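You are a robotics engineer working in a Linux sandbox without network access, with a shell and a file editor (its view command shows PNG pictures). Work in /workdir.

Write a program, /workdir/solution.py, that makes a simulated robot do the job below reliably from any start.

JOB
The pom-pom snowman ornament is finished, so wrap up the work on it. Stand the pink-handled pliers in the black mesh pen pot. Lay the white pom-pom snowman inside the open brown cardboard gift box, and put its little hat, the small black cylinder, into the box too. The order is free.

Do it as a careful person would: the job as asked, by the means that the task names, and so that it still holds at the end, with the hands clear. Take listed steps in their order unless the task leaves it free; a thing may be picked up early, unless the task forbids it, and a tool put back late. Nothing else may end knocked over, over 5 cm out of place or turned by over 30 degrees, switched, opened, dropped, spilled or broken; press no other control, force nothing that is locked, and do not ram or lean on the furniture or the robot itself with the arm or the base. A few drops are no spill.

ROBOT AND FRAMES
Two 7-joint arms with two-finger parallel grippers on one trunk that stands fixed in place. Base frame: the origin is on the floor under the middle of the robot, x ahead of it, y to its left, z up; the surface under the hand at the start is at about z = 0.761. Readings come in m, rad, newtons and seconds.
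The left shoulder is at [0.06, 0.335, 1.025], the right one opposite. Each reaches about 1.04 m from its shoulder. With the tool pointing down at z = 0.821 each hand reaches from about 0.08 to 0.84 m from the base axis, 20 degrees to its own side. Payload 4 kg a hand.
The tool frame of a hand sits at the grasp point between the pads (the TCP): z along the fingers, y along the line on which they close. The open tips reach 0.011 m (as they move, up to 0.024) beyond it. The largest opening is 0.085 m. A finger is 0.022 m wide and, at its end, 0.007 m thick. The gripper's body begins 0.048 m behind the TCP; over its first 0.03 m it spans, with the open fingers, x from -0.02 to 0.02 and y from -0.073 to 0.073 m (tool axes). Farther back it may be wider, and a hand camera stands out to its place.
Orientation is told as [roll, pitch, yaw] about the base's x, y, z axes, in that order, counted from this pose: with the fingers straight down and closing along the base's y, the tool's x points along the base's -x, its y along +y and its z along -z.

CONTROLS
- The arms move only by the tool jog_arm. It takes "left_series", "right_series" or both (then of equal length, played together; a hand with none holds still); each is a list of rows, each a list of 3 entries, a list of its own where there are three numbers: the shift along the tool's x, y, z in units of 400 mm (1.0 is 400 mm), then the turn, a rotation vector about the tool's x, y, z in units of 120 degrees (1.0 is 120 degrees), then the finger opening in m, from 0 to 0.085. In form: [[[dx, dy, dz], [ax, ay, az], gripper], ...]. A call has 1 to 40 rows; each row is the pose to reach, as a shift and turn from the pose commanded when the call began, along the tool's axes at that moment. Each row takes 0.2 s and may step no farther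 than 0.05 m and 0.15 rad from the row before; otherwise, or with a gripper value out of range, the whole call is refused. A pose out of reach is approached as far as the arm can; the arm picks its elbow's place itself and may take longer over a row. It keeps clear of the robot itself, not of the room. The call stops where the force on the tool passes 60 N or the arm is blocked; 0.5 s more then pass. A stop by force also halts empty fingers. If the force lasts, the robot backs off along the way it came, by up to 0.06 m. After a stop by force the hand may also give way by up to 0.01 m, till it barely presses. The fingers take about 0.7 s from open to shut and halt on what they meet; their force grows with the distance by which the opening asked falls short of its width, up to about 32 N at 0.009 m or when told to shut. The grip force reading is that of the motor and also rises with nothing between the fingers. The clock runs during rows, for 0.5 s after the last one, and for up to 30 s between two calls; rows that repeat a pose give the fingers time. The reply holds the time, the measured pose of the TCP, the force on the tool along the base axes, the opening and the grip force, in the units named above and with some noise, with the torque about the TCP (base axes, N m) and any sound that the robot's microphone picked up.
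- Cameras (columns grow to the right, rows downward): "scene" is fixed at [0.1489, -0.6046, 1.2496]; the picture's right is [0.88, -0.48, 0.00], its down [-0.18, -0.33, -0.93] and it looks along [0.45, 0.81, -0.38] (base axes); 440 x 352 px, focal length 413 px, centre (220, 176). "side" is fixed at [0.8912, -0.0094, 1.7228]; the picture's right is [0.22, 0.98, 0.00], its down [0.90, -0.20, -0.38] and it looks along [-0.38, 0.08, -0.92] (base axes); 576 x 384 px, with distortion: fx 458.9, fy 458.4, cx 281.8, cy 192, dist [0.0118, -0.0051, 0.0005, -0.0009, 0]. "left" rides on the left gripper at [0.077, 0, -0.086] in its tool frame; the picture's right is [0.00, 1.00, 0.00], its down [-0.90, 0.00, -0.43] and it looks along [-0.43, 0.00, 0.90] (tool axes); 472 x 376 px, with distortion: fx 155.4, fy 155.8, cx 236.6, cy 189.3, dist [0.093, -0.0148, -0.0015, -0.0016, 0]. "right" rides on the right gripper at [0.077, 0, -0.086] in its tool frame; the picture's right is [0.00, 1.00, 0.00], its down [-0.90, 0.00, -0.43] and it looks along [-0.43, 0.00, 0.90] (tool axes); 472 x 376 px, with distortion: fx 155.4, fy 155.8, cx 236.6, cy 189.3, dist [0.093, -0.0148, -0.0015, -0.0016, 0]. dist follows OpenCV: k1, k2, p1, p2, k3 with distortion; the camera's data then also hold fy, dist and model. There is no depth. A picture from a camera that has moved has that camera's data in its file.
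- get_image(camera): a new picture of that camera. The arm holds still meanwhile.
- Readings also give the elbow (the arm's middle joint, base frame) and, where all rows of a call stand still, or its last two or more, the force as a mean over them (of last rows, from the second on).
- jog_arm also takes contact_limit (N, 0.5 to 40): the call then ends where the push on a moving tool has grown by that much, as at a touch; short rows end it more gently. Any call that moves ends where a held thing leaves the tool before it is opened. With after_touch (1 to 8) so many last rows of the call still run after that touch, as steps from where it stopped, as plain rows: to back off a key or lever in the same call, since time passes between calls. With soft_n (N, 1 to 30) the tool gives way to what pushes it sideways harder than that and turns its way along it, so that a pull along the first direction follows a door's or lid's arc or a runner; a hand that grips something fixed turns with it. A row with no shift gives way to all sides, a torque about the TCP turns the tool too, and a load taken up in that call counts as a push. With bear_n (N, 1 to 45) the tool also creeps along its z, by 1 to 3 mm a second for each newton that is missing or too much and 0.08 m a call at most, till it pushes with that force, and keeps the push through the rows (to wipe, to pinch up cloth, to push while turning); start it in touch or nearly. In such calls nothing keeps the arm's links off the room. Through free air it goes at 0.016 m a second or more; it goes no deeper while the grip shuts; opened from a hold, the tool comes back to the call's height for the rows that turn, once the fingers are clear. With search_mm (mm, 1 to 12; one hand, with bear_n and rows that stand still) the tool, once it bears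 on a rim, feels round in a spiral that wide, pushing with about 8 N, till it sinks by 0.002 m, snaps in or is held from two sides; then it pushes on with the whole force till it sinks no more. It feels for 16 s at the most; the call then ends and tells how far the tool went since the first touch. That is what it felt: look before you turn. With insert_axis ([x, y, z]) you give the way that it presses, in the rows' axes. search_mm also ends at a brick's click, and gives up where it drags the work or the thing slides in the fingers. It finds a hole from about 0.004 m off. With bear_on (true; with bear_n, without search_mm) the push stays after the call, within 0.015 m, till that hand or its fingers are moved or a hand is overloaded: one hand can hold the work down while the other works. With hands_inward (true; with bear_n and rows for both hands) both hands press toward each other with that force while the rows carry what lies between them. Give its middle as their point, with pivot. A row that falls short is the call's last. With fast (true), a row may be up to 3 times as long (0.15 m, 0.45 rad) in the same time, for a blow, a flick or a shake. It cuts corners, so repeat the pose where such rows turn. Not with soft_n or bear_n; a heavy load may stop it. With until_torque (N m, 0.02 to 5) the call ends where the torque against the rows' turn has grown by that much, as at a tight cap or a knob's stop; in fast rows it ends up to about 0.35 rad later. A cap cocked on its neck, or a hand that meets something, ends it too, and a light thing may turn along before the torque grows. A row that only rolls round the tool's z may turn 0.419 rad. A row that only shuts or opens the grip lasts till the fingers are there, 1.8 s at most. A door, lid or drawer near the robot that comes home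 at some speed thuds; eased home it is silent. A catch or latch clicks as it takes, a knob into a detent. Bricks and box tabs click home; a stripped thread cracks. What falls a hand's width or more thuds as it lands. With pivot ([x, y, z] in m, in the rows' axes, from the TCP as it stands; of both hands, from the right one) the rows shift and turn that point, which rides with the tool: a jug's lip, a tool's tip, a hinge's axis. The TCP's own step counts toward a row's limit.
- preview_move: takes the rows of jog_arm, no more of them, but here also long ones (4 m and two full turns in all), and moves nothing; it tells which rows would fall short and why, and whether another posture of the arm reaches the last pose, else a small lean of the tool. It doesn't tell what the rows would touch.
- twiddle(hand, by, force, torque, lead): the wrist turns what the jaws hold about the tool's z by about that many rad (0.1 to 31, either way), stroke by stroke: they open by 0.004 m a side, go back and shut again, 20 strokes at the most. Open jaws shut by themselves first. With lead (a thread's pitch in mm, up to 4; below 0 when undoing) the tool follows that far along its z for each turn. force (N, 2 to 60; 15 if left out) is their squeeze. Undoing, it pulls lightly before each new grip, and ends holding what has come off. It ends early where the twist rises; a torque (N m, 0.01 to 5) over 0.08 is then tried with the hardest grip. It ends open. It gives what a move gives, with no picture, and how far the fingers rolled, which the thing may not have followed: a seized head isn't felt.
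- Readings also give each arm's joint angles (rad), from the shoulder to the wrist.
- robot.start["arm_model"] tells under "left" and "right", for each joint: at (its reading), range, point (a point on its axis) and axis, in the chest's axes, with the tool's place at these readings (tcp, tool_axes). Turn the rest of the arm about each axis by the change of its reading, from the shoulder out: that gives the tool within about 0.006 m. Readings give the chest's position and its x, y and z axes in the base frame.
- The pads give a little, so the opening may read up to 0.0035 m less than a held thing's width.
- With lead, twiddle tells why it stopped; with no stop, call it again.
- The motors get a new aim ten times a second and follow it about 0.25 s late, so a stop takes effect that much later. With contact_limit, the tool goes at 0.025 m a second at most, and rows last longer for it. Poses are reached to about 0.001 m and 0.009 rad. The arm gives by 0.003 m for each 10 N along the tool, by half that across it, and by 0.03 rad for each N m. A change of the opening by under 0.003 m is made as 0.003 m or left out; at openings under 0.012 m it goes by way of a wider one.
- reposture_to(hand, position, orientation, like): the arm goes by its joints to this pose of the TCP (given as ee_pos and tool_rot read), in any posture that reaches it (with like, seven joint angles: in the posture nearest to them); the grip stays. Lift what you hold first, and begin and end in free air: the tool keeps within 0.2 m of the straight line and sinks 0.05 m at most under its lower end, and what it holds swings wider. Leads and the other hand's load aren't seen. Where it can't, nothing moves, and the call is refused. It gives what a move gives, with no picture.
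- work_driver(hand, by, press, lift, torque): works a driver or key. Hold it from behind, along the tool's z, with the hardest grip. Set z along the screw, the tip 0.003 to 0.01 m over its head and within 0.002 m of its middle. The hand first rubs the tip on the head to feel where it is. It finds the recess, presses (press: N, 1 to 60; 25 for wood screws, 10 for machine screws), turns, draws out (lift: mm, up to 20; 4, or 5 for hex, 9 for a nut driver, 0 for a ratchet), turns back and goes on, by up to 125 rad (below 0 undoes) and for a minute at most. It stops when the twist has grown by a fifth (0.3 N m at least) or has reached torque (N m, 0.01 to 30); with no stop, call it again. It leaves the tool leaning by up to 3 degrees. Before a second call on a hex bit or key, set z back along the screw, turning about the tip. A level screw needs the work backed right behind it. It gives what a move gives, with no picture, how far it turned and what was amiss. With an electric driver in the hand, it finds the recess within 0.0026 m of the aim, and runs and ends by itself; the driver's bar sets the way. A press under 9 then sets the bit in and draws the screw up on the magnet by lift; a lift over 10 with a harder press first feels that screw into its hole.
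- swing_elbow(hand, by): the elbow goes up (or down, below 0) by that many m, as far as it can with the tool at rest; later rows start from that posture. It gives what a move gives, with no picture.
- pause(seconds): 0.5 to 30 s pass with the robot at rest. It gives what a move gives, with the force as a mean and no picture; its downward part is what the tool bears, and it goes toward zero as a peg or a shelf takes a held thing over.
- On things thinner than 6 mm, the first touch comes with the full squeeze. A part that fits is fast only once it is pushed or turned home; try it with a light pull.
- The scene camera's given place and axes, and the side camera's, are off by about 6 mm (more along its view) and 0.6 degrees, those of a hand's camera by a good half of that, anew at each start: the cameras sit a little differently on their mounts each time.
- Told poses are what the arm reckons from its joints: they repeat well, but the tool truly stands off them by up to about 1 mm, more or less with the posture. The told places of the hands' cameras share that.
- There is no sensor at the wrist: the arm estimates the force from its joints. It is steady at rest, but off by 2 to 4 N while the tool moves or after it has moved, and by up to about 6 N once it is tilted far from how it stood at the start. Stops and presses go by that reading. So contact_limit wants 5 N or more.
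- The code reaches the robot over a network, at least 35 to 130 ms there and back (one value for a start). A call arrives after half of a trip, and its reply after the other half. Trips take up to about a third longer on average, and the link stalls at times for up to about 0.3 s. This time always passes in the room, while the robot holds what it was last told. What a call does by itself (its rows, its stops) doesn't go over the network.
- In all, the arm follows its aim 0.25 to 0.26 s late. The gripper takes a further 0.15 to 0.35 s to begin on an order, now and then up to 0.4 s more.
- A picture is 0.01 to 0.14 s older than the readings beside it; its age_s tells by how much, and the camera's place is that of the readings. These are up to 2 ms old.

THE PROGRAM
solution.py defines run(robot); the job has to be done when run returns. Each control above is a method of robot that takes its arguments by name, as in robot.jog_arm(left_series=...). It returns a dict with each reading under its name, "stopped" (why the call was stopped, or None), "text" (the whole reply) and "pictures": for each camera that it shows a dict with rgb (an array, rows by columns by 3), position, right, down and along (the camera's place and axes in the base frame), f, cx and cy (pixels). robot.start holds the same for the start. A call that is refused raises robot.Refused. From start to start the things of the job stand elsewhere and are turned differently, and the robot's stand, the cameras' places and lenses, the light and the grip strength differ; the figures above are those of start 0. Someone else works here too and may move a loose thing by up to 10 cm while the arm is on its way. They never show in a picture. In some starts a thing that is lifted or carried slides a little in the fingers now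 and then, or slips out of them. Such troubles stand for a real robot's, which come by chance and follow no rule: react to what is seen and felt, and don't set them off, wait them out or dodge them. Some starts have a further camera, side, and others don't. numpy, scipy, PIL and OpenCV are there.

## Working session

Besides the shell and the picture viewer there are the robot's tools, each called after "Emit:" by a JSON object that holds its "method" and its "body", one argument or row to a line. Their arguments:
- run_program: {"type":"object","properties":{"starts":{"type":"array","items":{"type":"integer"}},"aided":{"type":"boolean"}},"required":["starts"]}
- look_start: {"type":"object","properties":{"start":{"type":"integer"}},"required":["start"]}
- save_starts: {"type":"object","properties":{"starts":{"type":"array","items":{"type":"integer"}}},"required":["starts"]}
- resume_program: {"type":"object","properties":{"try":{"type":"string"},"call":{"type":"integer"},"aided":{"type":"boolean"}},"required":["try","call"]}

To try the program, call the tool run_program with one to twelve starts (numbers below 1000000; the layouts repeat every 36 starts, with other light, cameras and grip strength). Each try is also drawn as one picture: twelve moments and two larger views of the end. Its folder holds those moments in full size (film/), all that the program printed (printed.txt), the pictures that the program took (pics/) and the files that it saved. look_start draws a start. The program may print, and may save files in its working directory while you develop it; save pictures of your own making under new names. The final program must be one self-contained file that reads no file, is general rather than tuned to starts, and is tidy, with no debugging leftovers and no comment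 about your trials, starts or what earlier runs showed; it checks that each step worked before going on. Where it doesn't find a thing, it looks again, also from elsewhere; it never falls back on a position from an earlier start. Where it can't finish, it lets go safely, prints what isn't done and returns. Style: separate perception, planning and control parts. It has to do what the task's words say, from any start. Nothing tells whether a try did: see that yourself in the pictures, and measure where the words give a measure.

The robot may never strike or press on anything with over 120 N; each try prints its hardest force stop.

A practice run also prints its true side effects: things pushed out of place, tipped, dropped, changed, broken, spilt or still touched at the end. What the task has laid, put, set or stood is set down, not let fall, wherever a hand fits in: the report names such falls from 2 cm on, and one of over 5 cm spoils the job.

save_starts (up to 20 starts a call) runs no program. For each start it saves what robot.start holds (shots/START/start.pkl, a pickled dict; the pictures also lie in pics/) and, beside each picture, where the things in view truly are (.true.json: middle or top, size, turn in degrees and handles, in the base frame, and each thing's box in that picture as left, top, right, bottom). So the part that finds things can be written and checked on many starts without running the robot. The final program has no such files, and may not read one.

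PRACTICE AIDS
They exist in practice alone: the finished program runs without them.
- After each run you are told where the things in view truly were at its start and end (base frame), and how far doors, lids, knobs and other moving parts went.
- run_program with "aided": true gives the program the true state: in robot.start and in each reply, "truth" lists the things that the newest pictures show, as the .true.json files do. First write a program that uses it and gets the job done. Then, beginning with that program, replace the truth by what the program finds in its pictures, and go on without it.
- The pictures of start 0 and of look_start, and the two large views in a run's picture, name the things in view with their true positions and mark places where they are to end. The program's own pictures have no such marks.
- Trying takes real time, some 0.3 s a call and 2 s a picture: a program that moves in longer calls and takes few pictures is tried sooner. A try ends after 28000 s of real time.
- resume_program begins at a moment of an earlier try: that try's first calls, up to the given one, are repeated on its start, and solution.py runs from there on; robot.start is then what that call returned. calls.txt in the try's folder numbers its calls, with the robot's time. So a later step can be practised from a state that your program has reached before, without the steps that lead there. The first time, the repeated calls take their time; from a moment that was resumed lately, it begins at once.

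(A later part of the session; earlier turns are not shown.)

Emit:
{"method": "run_program", "body": {
  "starts": [1069,1046,1049,1052,1055,1058,1061,1064,1067,1070,1073,1076],
  "aided": false
}}

```text
start 1069: the program ran to its end; ended at 190 s after 129 calls; force stops 0; side effects: none; picture: runs/049_start1069/film.png
truly, at the start (base frame, m): cutting pliers middle [0.558, -0.048, 0.766], turned 50.0 degrees; pen pot middle [0.994, 0.01, 0.81], turned -95.0 degrees; pom-pom snowman middle [0.642, -0.186, 0.784]; gift box top [0.691, -0.072, 0.768], turned 143.0 degrees; toy hat crown middle [0.624, 0.072, 0.772], turned 106.0 degrees; gift box middle [0.69, -0.071, 0.799], turned 143.0 degrees
truly, at the end (base frame, m): cutting pliers middle [1.009, -0.005, 0.842], turned 172.0 degrees; pen pot middle [0.994, 0.01, 0.81], turned -95.0 degrees; pom-pom snowman middle [0.69, -0.076, 0.792]; toy hat crown middle [0.715, -0.061, 0.78], turned 43.0 degrees; gift box middle [0.691, -0.071, 0.799], turned 143.0 degrees
truly, parts that move: pliers handle turns from 0 (shut) to 38 (open) degrees: -0 at the start, -0 to -0 on the way, -0 at the end; grey second winding arch turns from 0 (shut) to 120 (open) degrees: 0 at the start, 0 to 0 on the way, 0 at the end; glue gun trigger turns from 0 (shut) to 16 (open) degrees: -0 at the start, -0 to -0 on the way, -0 at the end; heat switch slides from 0 (shut) to 5 (open) mm: -0 at the start, -0 to -0 on the way, -0 at the end; grey first winding arch turns from 0 (shut) to 120 (open) degrees: -0 at the start, -0 to -0 on the way, -0 at the end; wire stand turns from 0 (shut) to 100 (open) degrees: -0 at the start, -0 to -0 on the way, -0 at the end; brown first winding arch turns from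 0 (shut) to 120 (open) degrees: 0 at the start, 0 to 0 on the way, 0 at the end; brown second winding arch turns from 0 (shut) to 120 (open) degrees: -0 at the start, -0 to -0 on the way, -0 at the end
Setback with the hat: the cameras show the hat out of place.
Done: the hat into the box.
Done: the snowman into the box.
Done: the pliers into the pot.

start 1046: the program ran to its end; ended at 175 s after 116 calls; force stops 0; side effects: none; picture: runs/049_start1046/film.png
truly, at the start (base frame, m): cutting pliers middle [0.552, 0.017, 0.766], turned 78.0 degrees; pen pot middle [0.951, 0.045, 0.81], turned 66.0 degrees; pom-pom snowman middle [0.606, -0.151, 0.784]; gift box top [0.728, -0.106, 0.765], turned -45.0 degrees; toy hat crown middle [0.467, -0.093, 0.772], turned -74.0 degrees; gift box middle [0.728, -0.106, 0.796], turned -45.0 degrees; glue gun middle [0.564, -0.222, 0.81], turned 3.0 degrees; pliers handle middle [0.573, 0.014, 0.766], turned to -0.0 degrees (shut 0.0, open 38.0); glue gun trigger middle [0.55, -0.223, 0.791], turned to -0.0 degrees (shut 0.0, open 16.0)
truly, at the end (base frame, m): cutting pliers middle [0.966, 0.031, 0.843], turned 171.0 degrees; pen pot middle [0.951, 0.045, 0.81], turned 66.0 degrees; pom-pom snowman middle [0.729, -0.111, 0.789]; gift box top [0.728, -0.106, 0.765], turned -45.0 degrees; toy hat crown middle [0.756, -0.104, 0.776], turned -58.0 degrees; gift box middle [0.728, -0.106, 0.796], turned -45.0 degrees
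truly, parts that move: pliers handle turns from 0 (shut) to 38 (open) degrees: -0 at the start, -0 to -0 on the way, 0 at the end; glue gun trigger turns from 0 (shut) to 16 (open) degrees: -0 at the start, -0 to -0 on the way, -0 at the end; grey second winding arch turns from 0 (shut) to 120 (open) degrees: 0 at the start, 0 to 0 on the way, 0 at the end; grey first winding arch turns from 0 (shut) to 120 (open) degrees: -0 at the start, -0 to -0 on the way, -0 at the end; brown second winding arch turns from 0 (shut) to 120 (open) degrees: -0 at the start, -0 to -0 on the way, -0 at the end; heat switch slides from 0 (shut) to 5 (open) mm: -0 at the start, -0 to -0 on the way, -0 at the end; wire stand turns from 0 (shut) to 100 (open) degrees: -0 at the start, -0 to -0 on the way, -0 at the end; brown first winding arch turns from 0 (shut) to 120 (open) degrees: 0 at the start, 0 to 0 on the way, 0 at the end
Done: the hat into the box.
Done: the snowman into the box.
Done: the pliers into the pot.

start 1049: the program ran to its end; ended at 178 s after 117 calls; force stops 0; side effects: none; picture: runs/049_start1049/film.png
truly, at the start (base frame, m): cutting pliers middle [0.643, 0.099, 0.766], turned -23.0 degrees; pen pot middle [0.951, 0.065, 0.81], turned 23.0 degrees; pom-pom snowman middle [0.606, -0.151, 0.784]; gift box top [0.728, -0.106, 0.765], turned -45.0 degrees; toy hat crown middle [0.632, -0.049, 0.773], turned 50.0 degrees; gift box middle [0.728, -0.106, 0.796], turned -45.0 degrees; glue gun middle [0.564, -0.222, 0.81], turned 3.0 degrees; glue gun trigger middle [0.55, -0.223, 0.791], turned to -0.0 degrees (shut 0.0, open 16.0); pliers handle middle [0.636, 0.079, 0.766], turned to -0.0 degrees (shut 0.0, open 38.0);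 drip tile middle [0.643, -0.23, 0.763], turned -87.0 degrees; checked ribbon middle [0.745, 0.17, 0.766], its own corners [[0.757, 0.194, 0.763], [0.686, 0.156, 0.761], [0.686, 0.156, 0.77], [0.757, 0.194, 0.772]], 36% lying open; ribbon spool middle [0.753, 0.167, 0.767], turned -69.0 degrees
truly, at the end (base frame, m): cutting pliers middle [0.945, 0.055, 0.834], turned 9.0 degrees; pen pot middle [0.951, 0.065, 0.81], turned 23.0 degrees; pom-pom snowman middle [0.733, -0.118, 0.789]; gift box top [0.728, -0.106, 0.765], turned -45.0 degrees; toy hat crown middle [0.734, -0.08, 0.776], turned -33.0 degrees; gift box middle [0.728, -0.106, 0.796], turned -45.0 degrees
truly, parts that move: glue gun trigger turns from 0 (shut) to 16 (open) degrees: -0 at the start, -0 to -0 on the way, -0 at the end; pliers handle turns from 0 (shut) to 38 (open) degrees: -0 at the start, -0 to 0.1 on the way, 0.1 at the end; grey second winding arch turns from 0 (shut) to 120 (open) degrees: 0 at the start, 0 to 0 on the way, 0 at the end; grey first winding arch turns from 0 (shut) to 120 (open) degrees: -0 at the start, -0 to -0 on the way, -0 at the end; brown second winding arch turns from 0 (shut) to 120 (open) degrees: -0 at the start, -0 to -0 on the way, -0 at the end; wire stand turns from 0 (shut) to 100 (open) degrees: -0 at the start, -0 to -0 on the way, -0 at the end; heat switch slides from 0 (shut) to 5 (open) mm: -0 at the start, -0 to -0 on the way, -0 at the end; brown first winding arch turns from 0 (shut) to 120 (open) degrees: 0 at the start, 0 to 0 on the way, 0 at the end
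Done: the hat into the box.
Done: the snowman into the box.
Done: the pliers into the pot.

start 1052: the program ran to its end; ended at 233 s after 161 calls; force stops 0; side effects: none; picture: runs/049_start1052/film.png
truly, at the start (base frame, m): cutting pliers middle [0.551, 0.026, 0.766], turned 173.0 degrees; pen pot middle [0.82, 0.181, 0.81], turned -53.0 degrees; pom-pom snowman middle [0.685, -0.178, 0.784]; gift box top [0.74, -0.06, 0.765], turned 0.0 degrees; toy hat crown middle [0.529, -0.115, 0.772], turned 150.0 degrees; gift box middle [0.74, -0.06, 0.796], turned 0.0 degrees; checked ribbon middle [0.557, 0.147, 0.766], its own corners [[0.548, 0.173, 0.763], [0.525, 0.095, 0.761], [0.526, 0.095, 0.77], [0.548, 0.173, 0.772]], 36% lying open; ribbon spool middle [0.564, 0.15, 0.767], turned -24.0 degrees; glue gun middle [0.706, -0.258, 0.81], turned 48.0 degrees; glue gun trigger middle [0.697, -0.269, 0.791], turned to -0.0 degrees (shut 0.0, open 16.0); grey second winding arch middle [0.613, 0.237, 0.769], turned to 0.0 degrees (shut 0.0, open 120.0); pliers handle middle [0.552, 0.048, 0.766], turned to -0.0 degrees (shut 0.0, open 38.0); pom-pom maker middle [0.619, 0.25, 0.771], turned -15.0 degrees; grey first winding arch middle [0.624, 0.262, 0.769], turned to -0.0 degrees (shut 0.0, open 120.0); pipe cleaner middle [0.629, 0.155, 0.763]; brown second winding arch middle [0.626, 0.293, 0.769], turned to -0.0 degrees (shut 0.0, open 120.0)
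truly, at the end (base frame, m): cutting pliers middle [0.838, 0.17, 0.843], turned -176.0 degrees; pen pot middle [0.82, 0.181, 0.81], turned -53.0 degrees; pom-pom snowman middle [0.733, -0.062, 0.79]; toy hat crown middle [0.757, -0.033, 0.776], turned 51.0 degrees; gift box middle [0.74, -0.06, 0.796], turned 0.0 degrees
truly, parts that move: glue gun trigger turns from 0 (shut) to 16 (open) degrees: -0 at the start, -0 to -0 on the way, -0 at the end; grey second winding arch turns from 0 (shut) to 120 (open) degrees: 0 at the start, 0 to 0 on the way, 0 at the end; pliers handle turns from 0 (shut) to 38 (open) degrees: -0 at the start, -0 to -0 on the way, -0 at the end; grey first winding arch turns from 0 (shut) to 120 (open) degrees: -0 at the start, -0 to -0 on the way, -0 at the end; brown second winding arch turns from 0 (shut) to 120 (open) degrees: -0 at the start, -0 to -0 on the way, -0 at the end; brown first winding arch turns from 0 (shut) to 120 (open) degrees: 0 at the start, 0 to 0 on the way, 0 at the end; heat switch slides from 0 (shut) to 5 (open) mm: -0 at the start, -0 to -0 on the way, -0 at the end; wire stand turns from 0 (shut) to 100 (open) degrees: -0 at the start, -0 to -0 on the way, -0 at the end
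Setback with the hat: the cameras show the hat out of place.
Setback with the pliers: the left hand did not get through (stopped in row 3 (left hand): the held thing left the tool; the commanded pose is now the measured one).
Setback with the pliers: the left hand did not get through (stopped in row 5 (left hand): the held thing left the tool; the commanded pose is now the measured one).
Done: the hat into the box.
Done: the snowman into the box.
Done: the pliers into the pot.

start 1055: the program ran to its end; ended at 178 s after 116 calls; force stops 0; side effects: none; picture: runs/049_start1055/film.png
truly, at the start (base frame, m): cutting pliers middle [0.53, -0.006, 0.766], turned 41.0 degrees; pen pot middle [0.787, 0.225, 0.81], turned 64.0 degrees; pom-pom snowman middle [0.685, -0.178, 0.784]; gift box top [0.74, -0.06, 0.765], turned 0.0 degrees; toy hat crown middle [0.461, -0.258, 0.772], turned 123.0 degrees; gift box middle [0.74, -0.06, 0.796], turned 0.0 degrees; checked ribbon middle [0.557, 0.147, 0.766], its own corners [[0.548, 0.173, 0.763], [0.525, 0.095, 0.761], [0.526, 0.095, 0.77], [0.548, 0.173, 0.772]], 36% lying open; ribbon spool middle [0.564, 0.15, 0.767], turned -24.0 degrees; grey second winding arch middle [0.613, 0.237, 0.769], turned to 0.0 degrees (shut 0.0, open 120.0); pipe cleaner middle [0.629, 0.155, 0.763]; pliers handle middle [0.546, -0.022, 0.766], turned to -0.0 degrees (shut 0.0, open 38.0); pom-pom maker middle [0.619, 0.25, 0.771], turned -15.0 degrees; grey first winding arch middle [0.624, 0.262, 0.769], turned to -0.0 degrees (shut 0.0, open 120.0); brown second winding arch middle [0.626, 0.293, 0.769], turned to -0.0 degrees (shut 0.0, open 120.0); pom-pom maker middle [0.642, 0.297, 0.771], turned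 -70.0 degrees; pipe cleaner middle [0.676, 0.05, 0.763]
truly, at the end (base frame, m): cutting pliers middle [0.805, 0.212, 0.843], turned 178.0 degrees; pen pot middle [0.787, 0.225, 0.81], turned 64.0 degrees; pom-pom snowman middle [0.745, -0.057, 0.79]; gift box top [0.74, -0.06, 0.765], turned 0.0 degrees; toy hat crown middle [0.765, -0.036, 0.776], turned 151.0 degrees; gift box middle [0.74, -0.06, 0.796], turned 0.0 degrees
truly, parts that move: grey second winding arch turns from 0 (shut) to 120 (open) degrees: 0 at the start, 0 to 0 on the way, 0 at the end; pliers handle turns from 0 (shut) to 38 (open) degrees: -0 at the start, -0 to -0 on the way, 0 at the end; grey first winding arch turns from 0 (shut) to 120 (open) degrees: -0 at the start, -0 to -0 on the way, -0 at the end; brown second winding arch turns from 0 (shut) to 120 (open) degrees: -0 at the start, -0 to -0 on the way, -0 at the end; brown first winding arch turns from 0 (shut) to 120 (open) degrees: 0 at the start, 0 to 0 on the way, 0 at the end; glue gun trigger turns from 0 (shut) to 16 (open) degrees: -0 at the start, -0 to -0 on the way, -0 at the end; heat switch slides from 0 (shut) to 5 (open) mm: -0 at the start, -0 to -0 on the way, -0 at the end; wire stand turns from 0 (shut) to 100 (open) degrees: -0 at the start, -0 to -0 on the way, -0 at the end
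Done: the hat into the box.
Done: the snowman into the box.
Done: the pliers into the pot.

start 1058: the program ran to its end; ended at 248 s after 166 calls; force stops 0; side effects: none; picture: runs/049_start1058/film.png
truly, at the start (base frame, m): cutting pliers middle [0.733, 0.067, 0.767], turned -5.0 degrees; pen pot middle [0.814, 0.214, 0.81], turned -150.0 degrees; pom-pom snowman middle [0.685, -0.178, 0.784]; gift box top [0.724, -0.073, 0.766], turned 30.0 degrees; toy hat crown middle [0.56, -0.155, 0.772], turned -44.0 degrees; gift box middle [0.724, -0.074, 0.797], turned 30.0 degrees; checked ribbon middle [0.557, 0.147, 0.766], its own corners [[0.548, 0.173, 0.763], [0.525, 0.095, 0.761], [0.526, 0.095, 0.77], [0.548, 0.173, 0.772]], 37% lying open; ribbon spool middle [0.564, 0.15, 0.767], turned -24.0 degrees; pipe cleaner middle [0.627, 0.158, 0.769]; grey second winding arch middle [0.613, 0.237, 0.769], turned to 0.0 degrees (shut 0.0, open 120.0); pom-pom maker middle [0.619, 0.25, 0.771], turned -15.0 degrees; grey first winding arch middle [0.624, 0.262, 0.769], turned to -0.0 degrees (shut 0.0, open 120.0); brown second winding arch middle [0.626, 0.293, 0.769], turned to -0.0 degrees (shut 0.0, open 120.0); pom-pom maker middle [0.642, 0.297, 0.771], turned -70.0 degrees; glue gun middle [0.706, -0.258, 0.81], turned 48.0 degrees; glue gun trigger middle [0.696, -0.269, 0.791], turned to -0.0 degrees (shut 0.0, open 16.0)
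truly, at the end (base frame, m): cutting pliers middle [0.828, 0.205, 0.844], turned -159.0 degrees; pen pot middle [0.814, 0.214, 0.81], turned -150.0 degrees; pom-pom snowman middle [0.724, -0.07, 0.792]; gift box top [0.724, -0.073, 0.766], turned 30.0 degrees; toy hat crown middle [0.745, -0.092, 0.776], turned 69.0 degrees; gift box middle [0.724, -0.074, 0.797], turned 30.0 degrees
truly, parts that move: grey second winding arch turns from 0 (shut) to 120 (open) degrees: 0 at the start, 0 to 0 on the way, 0 at the end; grey first winding arch turns from 0 (shut) to 120 (open) degrees: -0 at the start, -0 to -0 on the way, -0 at the end; brown second winding arch turns from 0 (shut) to 120 (open) degrees: -0 at the start, -0 to -0 on the way, -0 at the end; glue gun trigger turns from 0 (shut) to 16 (open) degrees: -0 at the start, -0 to -0 on the way, -0 at the end; brown first winding arch turns from 0 (shut) to 120 (open) degrees: 0 at the start, 0 to 0 on the way, 0 at the end; pliers handle turns from 0 (shut) to 38 (open) degrees: 0.1 at the start, -0 to 2.5 on the way, 2.3 at the end; wire stand turns from 0 (shut) to 100 (open) degrees: -0 at the start, -0 to -0 on the way, -0 at the end; heat switch slides from 0 (shut) to 5 (open) mm: -0 at the start, -0 to -0 on the way, -0 at the end
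Setback with the pliers: the left hand did not get through (stopped in row 3 (left hand): the held thing left the tool; the commanded pose is now the measured one).
Setback with the pliers: the left hand did not get through (stopped in row 3 (left hand): the held thing left the tool; the commanded pose is now the measured one).
Setback with the pliers: the left hand did not get through (stopped in row 5 (left hand): the held thing left the tool; the commanded pose is now the measured one).
Done: the hat into the box.
Done: the snowman into the box.
Done: the pliers into the pot.

start 1061: the program ran to its end; ended at 168 s after 116 calls; force stops 0; side effects: none; picture: runs/049_start1061/film.png
truly, at the start (base frame, m): cutting pliers middle [0.653, 0.149, 0.766], turned 98.0 degrees; pen pot middle [0.954, -0.009, 0.81], turned -22.0 degrees; pom-pom snowman middle [0.606, -0.08, 0.784]; gift box top [0.728, -0.035, 0.765], turned -45.0 degrees; toy hat crown middle [0.484, -0.088, 0.772], turned 132.0 degrees; gift box middle [0.728, -0.035, 0.796], turned -45.0 degrees; glue gun middle [0.564, -0.152, 0.81], turned 3.0 degrees; drip tile middle [0.643, -0.159, 0.763], turned -87.0 degrees; pliers handle middle [0.674, 0.154, 0.766], turned to -0.0 degrees (shut 0.0, open 38.0)
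truly, at the end (base frame, m): cutting pliers middle [0.965, -0.025, 0.842], turned 152.0 degrees; pen pot middle [0.954, -0.009, 0.81], turned -22.0 degrees; pom-pom snowman middle [0.725, -0.035, 0.789]; gift box top [0.728, -0.035, 0.765], turned -45.0 degrees; toy hat crown middle [0.753, -0.027, 0.776], turned 178.0 degrees; gift box middle [0.728, -0.035, 0.796], turned -45.0 degrees
truly, parts that move: pliers handle turns from 0 (shut) to 38 (open) degrees: -0 at the start, -0 to -0 on the way, -0 at the end; grey second winding arch turns from 0 (shut) to 120 (open) degrees: 0 at the start, 0 to 0 on the way, 0 at the end; grey first winding arch turns from 0 (shut) to 120 (open) degrees: -0 at the start, -0 to -0 on the way, -0 at the end; brown second winding arch turns from 0 (shut) to 120 (open) degrees: -0 at the start, -0 to -0 on the way, -0 at the end; wire stand turns from 0 (shut) to 100 (open) degrees: -0 at the start, -0 to -0 on the way, -0 at the end; heat switch slides from 0 (shut) to 5 (open) mm: -0 at the start, -0 to -0 on the way, -0 at the end; glue gun trigger turns from 0 (shut) to 16 (open) degrees: -0 at the start, -0 to -0 on the way, -0 at the end; brown first winding arch turns from 0 (shut) to 120 (open) degrees: 0 at the start, 0 to 0 on the way, 0 at the end
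Done: the hat into the box.
Done: the snowman into the box.
Done: the pliers into the pot.

start 1064: the program ran to its end; ended at 171 s after 115 calls; force stops 0; side effects: none; picture: runs/049_start1064/film.png
truly, at the start (base frame, m): cutting pliers middle [0.555, 0.102, 0.766], turned -35.0 degrees; pen pot middle [0.89, -0.021, 0.81], turned -122.0 degrees; pom-pom snowman middle [0.536, -0.151, 0.784]; gift box top [0.658, -0.106, 0.765], turned -45.0 degrees; toy hat crown middle [0.591, -0.032, 0.774], turned -7.0 degrees; gift box middle [0.658, -0.106, 0.796], turned -45.0 degrees; glue gun middle [0.494, -0.223, 0.81], turned 3.0 degrees; glue gun trigger middle [0.479, -0.223, 0.791], turned to -0.0 degrees (shut 0.0, open 16.0); drip tile middle [0.572, -0.23, 0.763], turned -87.0 degrees; pliers handle middle [0.544, 0.083, 0.766], turned to -0.0 degrees (shut 0.0, open 38.0)
truly, at the end (base frame, m): cutting pliers middle [0.91, -0.022, 0.842], turned -160.0 degrees; pen pot middle [0.89, -0.021, 0.81], turned -122.0 degrees; pom-pom snowman middle [0.646, -0.098, 0.795]; gift box top [0.658, -0.106, 0.765], turned -45.0 degrees; toy hat crown middle [0.668, -0.078, 0.776], turned 92.0 degrees; gift box middle [0.658, -0.106, 0.796], turned -45.0 degrees
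truly, parts that move: glue gun trigger turns from 0 (shut) to 16 (open) degrees: -0 at the start, -0 to -0 on the way, -0 at the end; pliers handle turns from 0 (shut) to 38 (open) degrees: -0 at the start, -0 to -0 on the way, 0 at the end; grey second winding arch turns from 0 (shut) to 120 (open) degrees: 0 at the start, 0 to 0 on the way, 0 at the end; grey first winding arch turns from 0 (shut) to 120 (open) degrees: -0 at the start, -0 to -0 on the way, -0 at the end; brown second winding arch turns from 0 (shut) to 120 (open) degrees: -0 at the start, -0 to -0 on the way, -0 at the end; wire stand turns from 0 (shut) to 100 (open) degrees: -0 at the start, -0 to -0 on the way, -0 at the end; heat switch slides from 0 (shut) to 5 (open) mm: -0 at the start, -0 to -0 on the way, -0 at the end; brown first winding arch turns from 0 (shut) to 120 (open) degrees: 0 at the start, 0 to 0 on the way, 0 at the end
Done: the hat into the box.
Done: the snowman into the box.
Done: the pliers into the pot.

start 1067: the program ran to its end; ended at 182 s after 117 calls; force stops 0; side effects: none; picture: runs/049_start1067/film.png
truly, at the start (base frame, m): cutting pliers middle [0.279, 0.403, 0.766], turned 94.0 degrees; pen pot middle [0.609, 0.599, 0.81], turned 82.0 degrees; pom-pom snowman middle [0.485, 0.222, 0.784]; gift box top [0.518, 0.333, 0.765], turned 175.0 degrees; toy hat crown middle [0.405, 0.307, 0.772], turned 45.0 degrees; gift box middle [0.518, 0.333, 0.796], turned 175.0 degrees; glue gun middle [0.506, 0.142, 0.81], turned 48.0 degrees; drip tile middle [0.567, 0.192, 0.763], turned -42.0 degrees; pliers handle middle [0.301, 0.406, 0.766], turned to -0.0 degrees (shut 0.0, open 38.0); pipe cleaner middle [0.476, 0.45, 0.763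]; ribbon spool middle [0.364, 0.55, 0.767], turned -24.0 degrees; checked ribbon middle [0.357, 0.547, 0.766], its own corners [[0.348, 0.573, 0.763], [0.325, 0.495, 0.761], [0.326, 0.495, 0.77], [0.348, 0.573, 0.772]], 36% lying open; pipe cleaner middle [0.429, 0.555, 0.763]
truly, at the end (base frame, m): cutting pliers middle [0.63, 0.598, 0.843], turned -150.0 degrees; pen pot middle [0.609, 0.599, 0.81], turned 82.0 degrees; pom-pom snowman middle [0.509, 0.331, 0.793]; gift box top [0.519, 0.332, 0.765], turned 176.0 degrees; toy hat crown middle [0.532, 0.358, 0.776], turned -50.0 degrees; gift box middle [0.519, 0.332, 0.796], turned 176.0 degrees
truly, parts that move: pliers handle turns from 0 (shut) to 38 (open) degrees: -0 at the start, -0 to 0.3 on the way, 0.3 at the end; grey second winding arch turns from 0 (shut) to 120 (open) degrees: 0 at the start, 0 to 0 on the way, 0 at the end; grey first winding arch turns from 0 (shut) to 120 (open) degrees: -0 at the start, -0 to -0 on the way, -0 at the end; brown first winding arch turns from 0 (shut) to 120 (open) degrees: 0 at the start, 0 to 0 on the way, 0 at the end; wire stand turns from 0 (shut) to 100 (open) degrees: -0 at the start, -0 to -0 on the way, -0 at the end; glue gun trigger turns from 0 (shut) to 16 (open) degrees: -0 at the start, -0 to -0 on the way, -0 at the end; heat switch slides from 0 (shut) to 5 (open) mm: -0 at the start, -0 to -0 on the way, -0 at the end; brown second winding arch turns from 0 (shut) to 120 (open) degrees: -0 at the start, -0 to -0 on the way, -0 at the end
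Done: the hat into the box.
Done: the snowman into the box.
Done: the pliers into the pot.

start 1070: the program ran to its end; ended at 176 s after 116 calls; force stops 0; side effects: none; picture: runs/049_start1070/film.png
truly, at the start (base frame, m): cutting pliers middle [0.53, -0.031, 0.766], turned -62.0 degrees; pen pot middle [0.856, 0.147, 0.81], turned -169.0 degrees; pom-pom snowman middle [0.685, -0.178, 0.784]; gift box top [0.74, -0.06, 0.765], turned 0.0 degrees; toy hat crown middle [0.642, -0.078, 0.775], turned -152.0 degrees; gift box middle [0.74, -0.06, 0.796], turned 0.0 degrees; pliers handle middle [0.512, -0.043, 0.766], turned to -0.0 degrees (shut 0.0, open 38.0); glue gun middle [0.706, -0.258, 0.81], turned 48.0 degrees; checked ribbon middle [0.557, 0.147, 0.766], its own corners [[0.548, 0.173, 0.763], [0.525, 0.095, 0.761], [0.526, 0.095, 0.77], [0.548, 0.173, 0.772]], 36% lying open; ribbon spool middle [0.564, 0.15, 0.767], turned -24.0 degrees; glue gun trigger middle [0.696, -0.269, 0.791], turned to -0.0 degrees (shut 0.0, open 16.0); grey second winding arch middle [0.613, 0.237, 0.769], turned to 0.0 degrees (shut 0.0, open 120.0); pom-pom maker middle [0.619, 0.25, 0.771], turned -15.0 degrees; pipe cleaner middle [0.629, 0.155, 0.763]; grey first winding arch middle [0.624, 0.262, 0.769], turned to -0.0 degrees (shut 0.0, open 120.0); wire stand middle [0.73, -0.232, 0.767], turned to -0.0 degrees (shut 0.0, open 100.0)
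truly, at the end (base frame, m): cutting pliers middle [0.871, 0.133, 0.842], turned 171.0 degrees; pen pot middle [0.856, 0.147, 0.81], turned -169.0 degrees; pom-pom snowman middle [0.728, -0.063, 0.793]; toy hat crown middle [0.759, -0.038, 0.776], turned -87.0 degrees; gift box middle [0.74, -0.06, 0.796], turned 0.0 degrees
truly, parts that move: pliers handle turns from 0 (shut) to 38 (open) degrees: -0 at the start, -0 to -0 on the way, -0 at the end; glue gun trigger turns from 0 (shut) to 16 (open) degrees: -0 at the start, -0 to -0 on the way, -0 at the end; grey second winding arch turns from 0 (shut) to 120 (open) degrees: 0 at the start, 0 to 0 on the way, 0 at the end; grey first winding arch turns from 0 (shut) to 120 (open) degrees: -0 at the start, -0 to -0 on the way, -0 at the end; wire stand turns from 0 (shut) to 100 (open) degrees: -0 at the start, -0 to -0 on the way, -0 at the end; brown second winding arch turns from 0 (shut) to 120 (open) degrees: -0 at the start, -0 to -0 on the way, -0 at the end; brown first winding arch turns from 0 (shut) to 120 (open) degrees: 0 at the start, 0 to 0 on the way, 0 at the end; heat switch slides from 0 (shut) to 5 (open) mm: -0 at the start, -0 to -0 on the way, -0 at the end
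Done: the hat into the box.
Done: the snowman into the box.
Done: the pliers into the pot.

start 1073: the program ran to its end; ended at 184 s after 117 calls; force stops 0; side effects: none; picture: runs/049_start1073/film.png
truly, at the start (base frame, m): cutting pliers middle [0.3, 0.348, 0.766], turned 91.0 degrees; pen pot middle [0.682, 0.562, 0.81], turned -100.0 degrees; pom-pom snowman middle [0.485, 0.222, 0.784]; gift box top [0.54, 0.34, 0.765], turned 0.0 degrees; toy hat crown middle [0.428, 0.307, 0.772], turned 54.0 degrees; gift box middle [0.54, 0.34, 0.796], turned 0.0 degrees; pom-pom maker middle [0.419, 0.65, 0.771], turned -15.0 degrees; grey second winding arch middle [0.413, 0.637, 0.769], turned to 0.0 degrees (shut 0.0, open 120.0); grey first winding arch middle [0.424, 0.662, 0.769], turned to -0.0 degrees (shut 0.0, open 120.0); pipe cleaner middle [0.429, 0.555, 0.763]; pom-pom maker middle [0.442, 0.697, 0.771], turned -70.0 degrees; brown second winding arch middle [0.426, 0.693, 0.769], turned to -0.0 degrees (shut 0.0, open 120.0); brown first winding arch middle [0.458, 0.7, 0.769], turned to 0.0 degrees (shut 0.0, open 120.0); ribbon spool middle [0.364, 0.55, 0.767], turned -24.0 degrees; checked ribbon middle [0.357, 0.547, 0.766], its own corners [[0.348, 0.573, 0.763], [0.325, 0.495, 0.761], [0.326, 0.495, 0.77], [0.348, 0.573, 0.772]], 36% lying open; glue gun middle [0.506, 0.142, 0.81], turned 48.0 degrees
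truly, at the end (base frame, m): cutting pliers middle [0.702, 0.557, 0.842], turned -149.0 degrees; pen pot middle [0.682, 0.562, 0.81], turned -100.0 degrees; pom-pom snowman middle [0.526, 0.336, 0.793]; toy hat crown middle [0.551, 0.364, 0.776], turned 94.0 degrees; gift box middle [0.54, 0.34, 0.796], turned 0.0 degrees
truly, parts that move: grey second winding arch turns from 0 (shut) to 120 (open) degrees: 0 at the start, 0 to 0 on the way, 0 at the end; grey first winding arch turns from 0 (shut) to 120 (open) degrees: -0 at the start, -0 to -0 on the way, -0 at the end; brown second winding arch turns from 0 (shut) to 120 (open) degrees: -0 at the start, -0 to -0 on the way, -0 at the end; brown first winding arch turns from 0 (shut) to 120 (open) degrees: 0 at the start, 0 to 0 on the way, 0 at the end; wire stand turns from 0 (shut) to 100 (open) degrees: -0 at the start, -0 to -0 on the way, -0 at the end; glue gun trigger turns from 0 (shut) to 16 (open) degrees: -0 at the start, -0 to -0 on the way, -0 at the end; pliers handle turns from 0 (shut) to 38 (open) degrees: -0 at the start, -0 to -0 on the way, 0 at the end; heat switch slides from 0 (shut) to 5 (open) mm: -0 at the start, -0 to -0 on the way, -0 at the end
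Done: the hat into the box.
Done: the snowman into the box.
Done: the pliers into the pot.

start 1076: the program ran to its end; ended at 171 s after 115 calls; force stops 0; side effects: none; picture: runs/049_start1076/film.png
truly, at the start (base frame, m): cutting pliers middle [0.579, 0.056, 0.766], turned -35.0 degrees; pen pot middle [0.908, -0.15, 0.81], turned -33.0 degrees; pom-pom snowman middle [0.536, -0.221, 0.784]; gift box top [0.658, -0.177, 0.765], turned -45.0 degrees; toy hat crown middle [0.324, -0.214, 0.772], turned -103.0 degrees; gift box middle [0.658, -0.177, 0.796], turned -45.0 degrees; glue gun middle [0.494, -0.293, 0.81], turned 3.0 degrees; pliers handle middle [0.567, 0.037, 0.766], turned to 0.0 degrees (shut 0.0, open 38.0); glue gun trigger middle [0.479, -0.294, 0.791], turned to -0.0 degrees (shut 0.0, open 16.0); checked ribbon middle [0.674, 0.099, 0.766], its own corners [[0.687, 0.123, 0.763], [0.615, 0.085, 0.761], [0.616, 0.085, 0.77], [0.687, 0.123, 0.772]], 36% lying open; ribbon spool middle [0.682, 0.096, 0.767], turned -69.0 degrees; wire stand middle [0.529, -0.292, 0.767], turned to -0.0 degrees (shut 0.0, open 100.0); pipe cleaner middle [0.691, -0.053, 0.763]; pipe cleaner middle [0.731, 0.054, 0.763]; drip tile middle [0.572, -0.301, 0.763], turned -87.0 degrees; grey second winding arch middle [0.778, 0.123, 0.769], turned to 0.0 degrees (shut 0.0, open 120.0)
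truly, at the end (base frame, m): cutting pliers middle [0.928, -0.156, 0.842], turned 173.0 degrees; pen pot middle [0.908, -0.15, 0.81], turned -33.0 degrees; pom-pom snowman middle [0.666, -0.171, 0.789]; gift box top [0.658, -0.177, 0.765], turned -45.0 degrees; gift box middle [0.658, -0.177, 0.796], turned -45.0 degrees
truly, parts that move: pliers handle turns from 0 (shut) to 38 (open) degrees: 0 at the start, 0 to 0 on the way, 0 at the end; glue gun trigger turns from 0 (shut) to 16 (open) degrees: -0 at the start, -0 to -0 on the way, -0 at the end; wire stand turns from 0 (shut) to 100 (open) degrees: -0 at the start, -0 to -0 on the way, -0 at the end; grey second winding arch turns from 0 (shut) to 120 (open) degrees: 0 at the start, 0 to 0 on the way, 0 at the end; grey first winding arch turns from 0 (shut) to 120 (open) degrees: -0 at the start, -0 to -0 on the way, -0 at the end; brown second winding arch turns from 0 (shut) to 120 (open) degrees: -0 at the start, -0 to -0 on the way, -0 at the end; heat switch slides from 0 (shut) to 5 (open) mm: -0 at the start, -0 to -0 on the way, -0 at the end; brown first winding arch turns from 0 (shut) to 120 (open) degrees: 0 at the start, 0 to 0 on the way, 0 at the end
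Done: the hat into the box.
Done: the snowman into the box.
Done: the pliers into the pot.
```

```bash
cd /workdir && cat dev/ends.py | head -40 && ls runs/049_start1076 runs/049_start1076/pics | head -40 && cat runs/049_start1076/printed.txt
```

```text
# usage: ends.py TRY:x,y ...  the last pictures that look down into the box at x,y
import sys,glob,json,numpy as np,cv2
sys.path.insert(0,'/workdir/dev')
from common import save,tile,label
ims=[]
for a in sys.argv[1:]:
    run,xy=a.split(':'); P=np.array([*map(float,xy.split(',')),0.785]); got=[]
    for f in sorted(glob.glob(f'/workdir/runs/{run}/pics/*.json')):
        c=json.load(open(f)); d=P-c['position']; l=np.array([c['right'],c['down'],c['along']])@d
        if l[2]<0.05 or -d[2]/np.linalg.norm(d)<0.88 or 'side' in f: continue
        u=l[:2]/l[2]*c['f']+[c['cx'],c['cy']]
        im=cv2.imread(f[:-4]+'png')[...,::-1]
        if not(20<u[0]<im.shape[1]-20 and 20<u[1]<im.shape[0]-20): continue
        r=0.11*c['f']/l[2]; k=160/r
        got.append(label(cv2.warpAffine(im,np.array([[k,0,160-k*u[0]],[0,k,160-k*u[1]]]),(320,320),flags=cv2.INTER_CUBIC),run[4:]+' '+f.split('/')[-1][:-5]))
    ims+=got[-4:]
save('a.png',tile(ims,4))
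runs/049_start1076:
calls.txt
film
film.png
pics
printed.txt
solution.py

runs/049_start1076/pics:
000_left.json
000_left.png
000_right.json
000_right.png
000_scene.json
000_scene.png
000_side.json
000_side.png
005_left.json
005_left.png
008_left.json
008_left.png
009_scene.json
009_scene.png
010_side.json
010_side.png
014_right.json
014_right.png
016_right.json
016_right.png
017_scene.json
017_scene.png
018_side.json
018_side.png
021_right.json
021_right.png
023_right.json
023_right.png
025_right.json
025_right.png
029_right.json
Done: the hat into the box.
Done: the snowman into the box.
Done: the pliers into the pot.
```

View /workdir/runs/049_start1076/film.png

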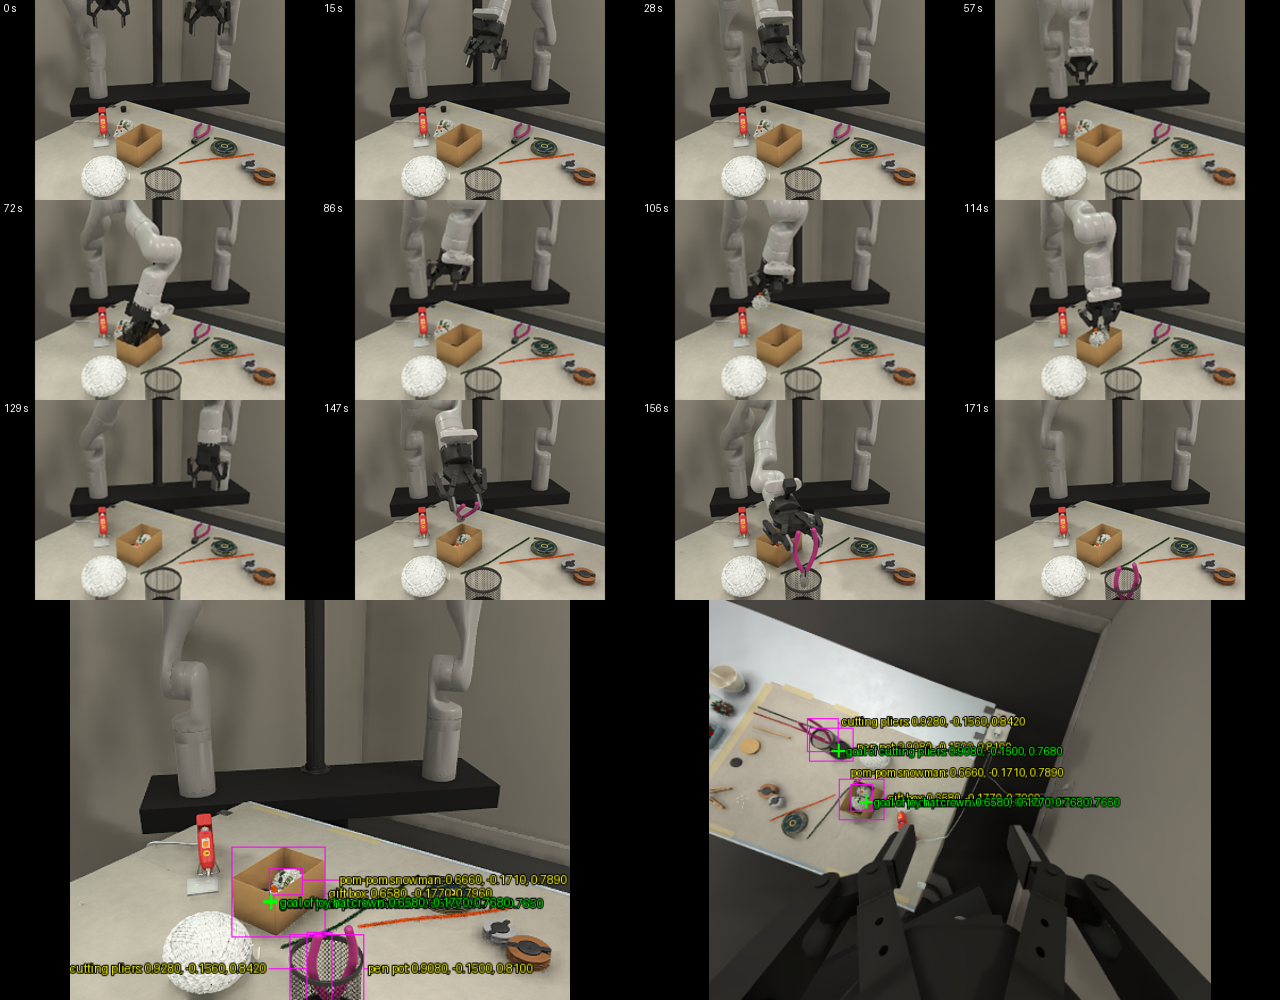

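```bash
cd /workdir && python dev/ends.py 049_start1076:0.658,-0.177 049_start1052:0.74,-0.06 049_start1058:0.724,-0.073
```

```text
(no output)
```

View /workdir/view/a.png

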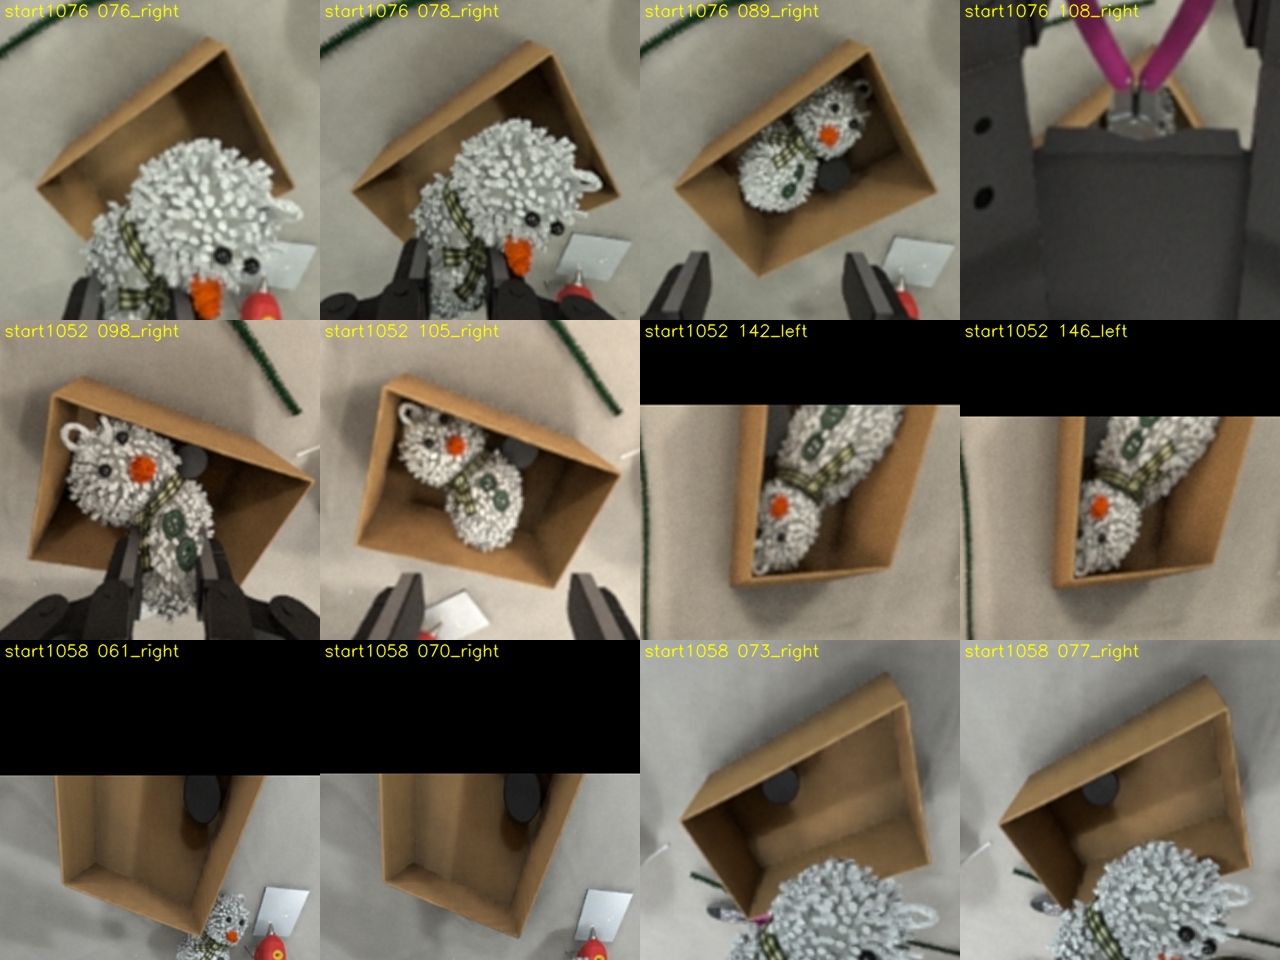

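```bash
cd /workdir && sed -n 84,170p runs/049_start1058/calls.txt | cut -c1-170
```

```text
84 146.8 s jog_arm
85 146.9 s get_image
86 148.0 s jog_arm
87 150.8 s jog_arm
88 150.9 s get_image
89 152.5 s jog_arm
90 153.8 s jog_arm
91 155.0 s jog_arm
92 157.2 s jog_arm
93 157.3 s get_image
94 157.4 s get_image
95 157.6 s get_image
96 164.1 s jog_arm
97 164.2 s get_image
98 166.6 s jog_arm
99 166.7 s get_image
100 168.1 s jog_arm
101 168.2 s get_image
102 169.2 s jog_arm
103 172.4 s jog_arm
104 172.5 s get_image
105 174.1 s jog_arm
106 175.2 s jog_arm
107 176.4 s jog_arm
108 178.4 s jog_arm
109 178.5 s get_image
110 178.6 s get_image
111 178.7 s get_image
112 185.3 s jog_arm
113 185.5 s get_image
114 187.9 s jog_arm
115 188.1 s get_image
116 189.5 s jog_arm
117 189.7 s get_image
118 190.7 s jog_arm
119 193.5 s jog_arm
120 193.6 s get_image
121 195.0 s jog_arm
122 196.3 s jog_arm
123 197.6 s jog_arm
124 199.2 s jog_arm
125 199.3 s get_image
126 199.5 s get_image
127 199.6 s get_image
128 206.3 s jog_arm
129 206.4 s get_image
130 208.5 s jog_arm
131 208.6 s get_image
132 210.1 s jog_arm
133 210.2 s get_image
134 211.2 s jog_arm
135 214.1 s jog_arm
136 214.2 s get_image
137 215.5 s jog_arm
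138 217.7 s jog_arm
139 217.8 s get_image
140 224.2 s jog_arm
141 225.3 s jog_arm
142 225.4 s get_image
143 225.6 s get_image
144 225.7 s get_image
145 228.2 s jog_arm
146 228.3 s get_image
147 228.4 s get_image
148 228.6 s get_image
149 230.8 s jog_arm
150 231.0 s get_image
151 231.9 s jog_arm
152 234.0 s jog_arm
153 234.1 s get_image
154 234.2 s get_image
155 234.3 s get_image
156 237.9 s jog_arm
157 238.0 s get_image
158 238.2 s get_image
159 238.3 s get_image
160 240.0 s jog_arm
161 242.0 s jog_arm
162 242.9 s jog_arm
163 243.0 s get_image
164 243.2 s get_image
165 243.3 s get_image
166 248.2 s jog_arm
```

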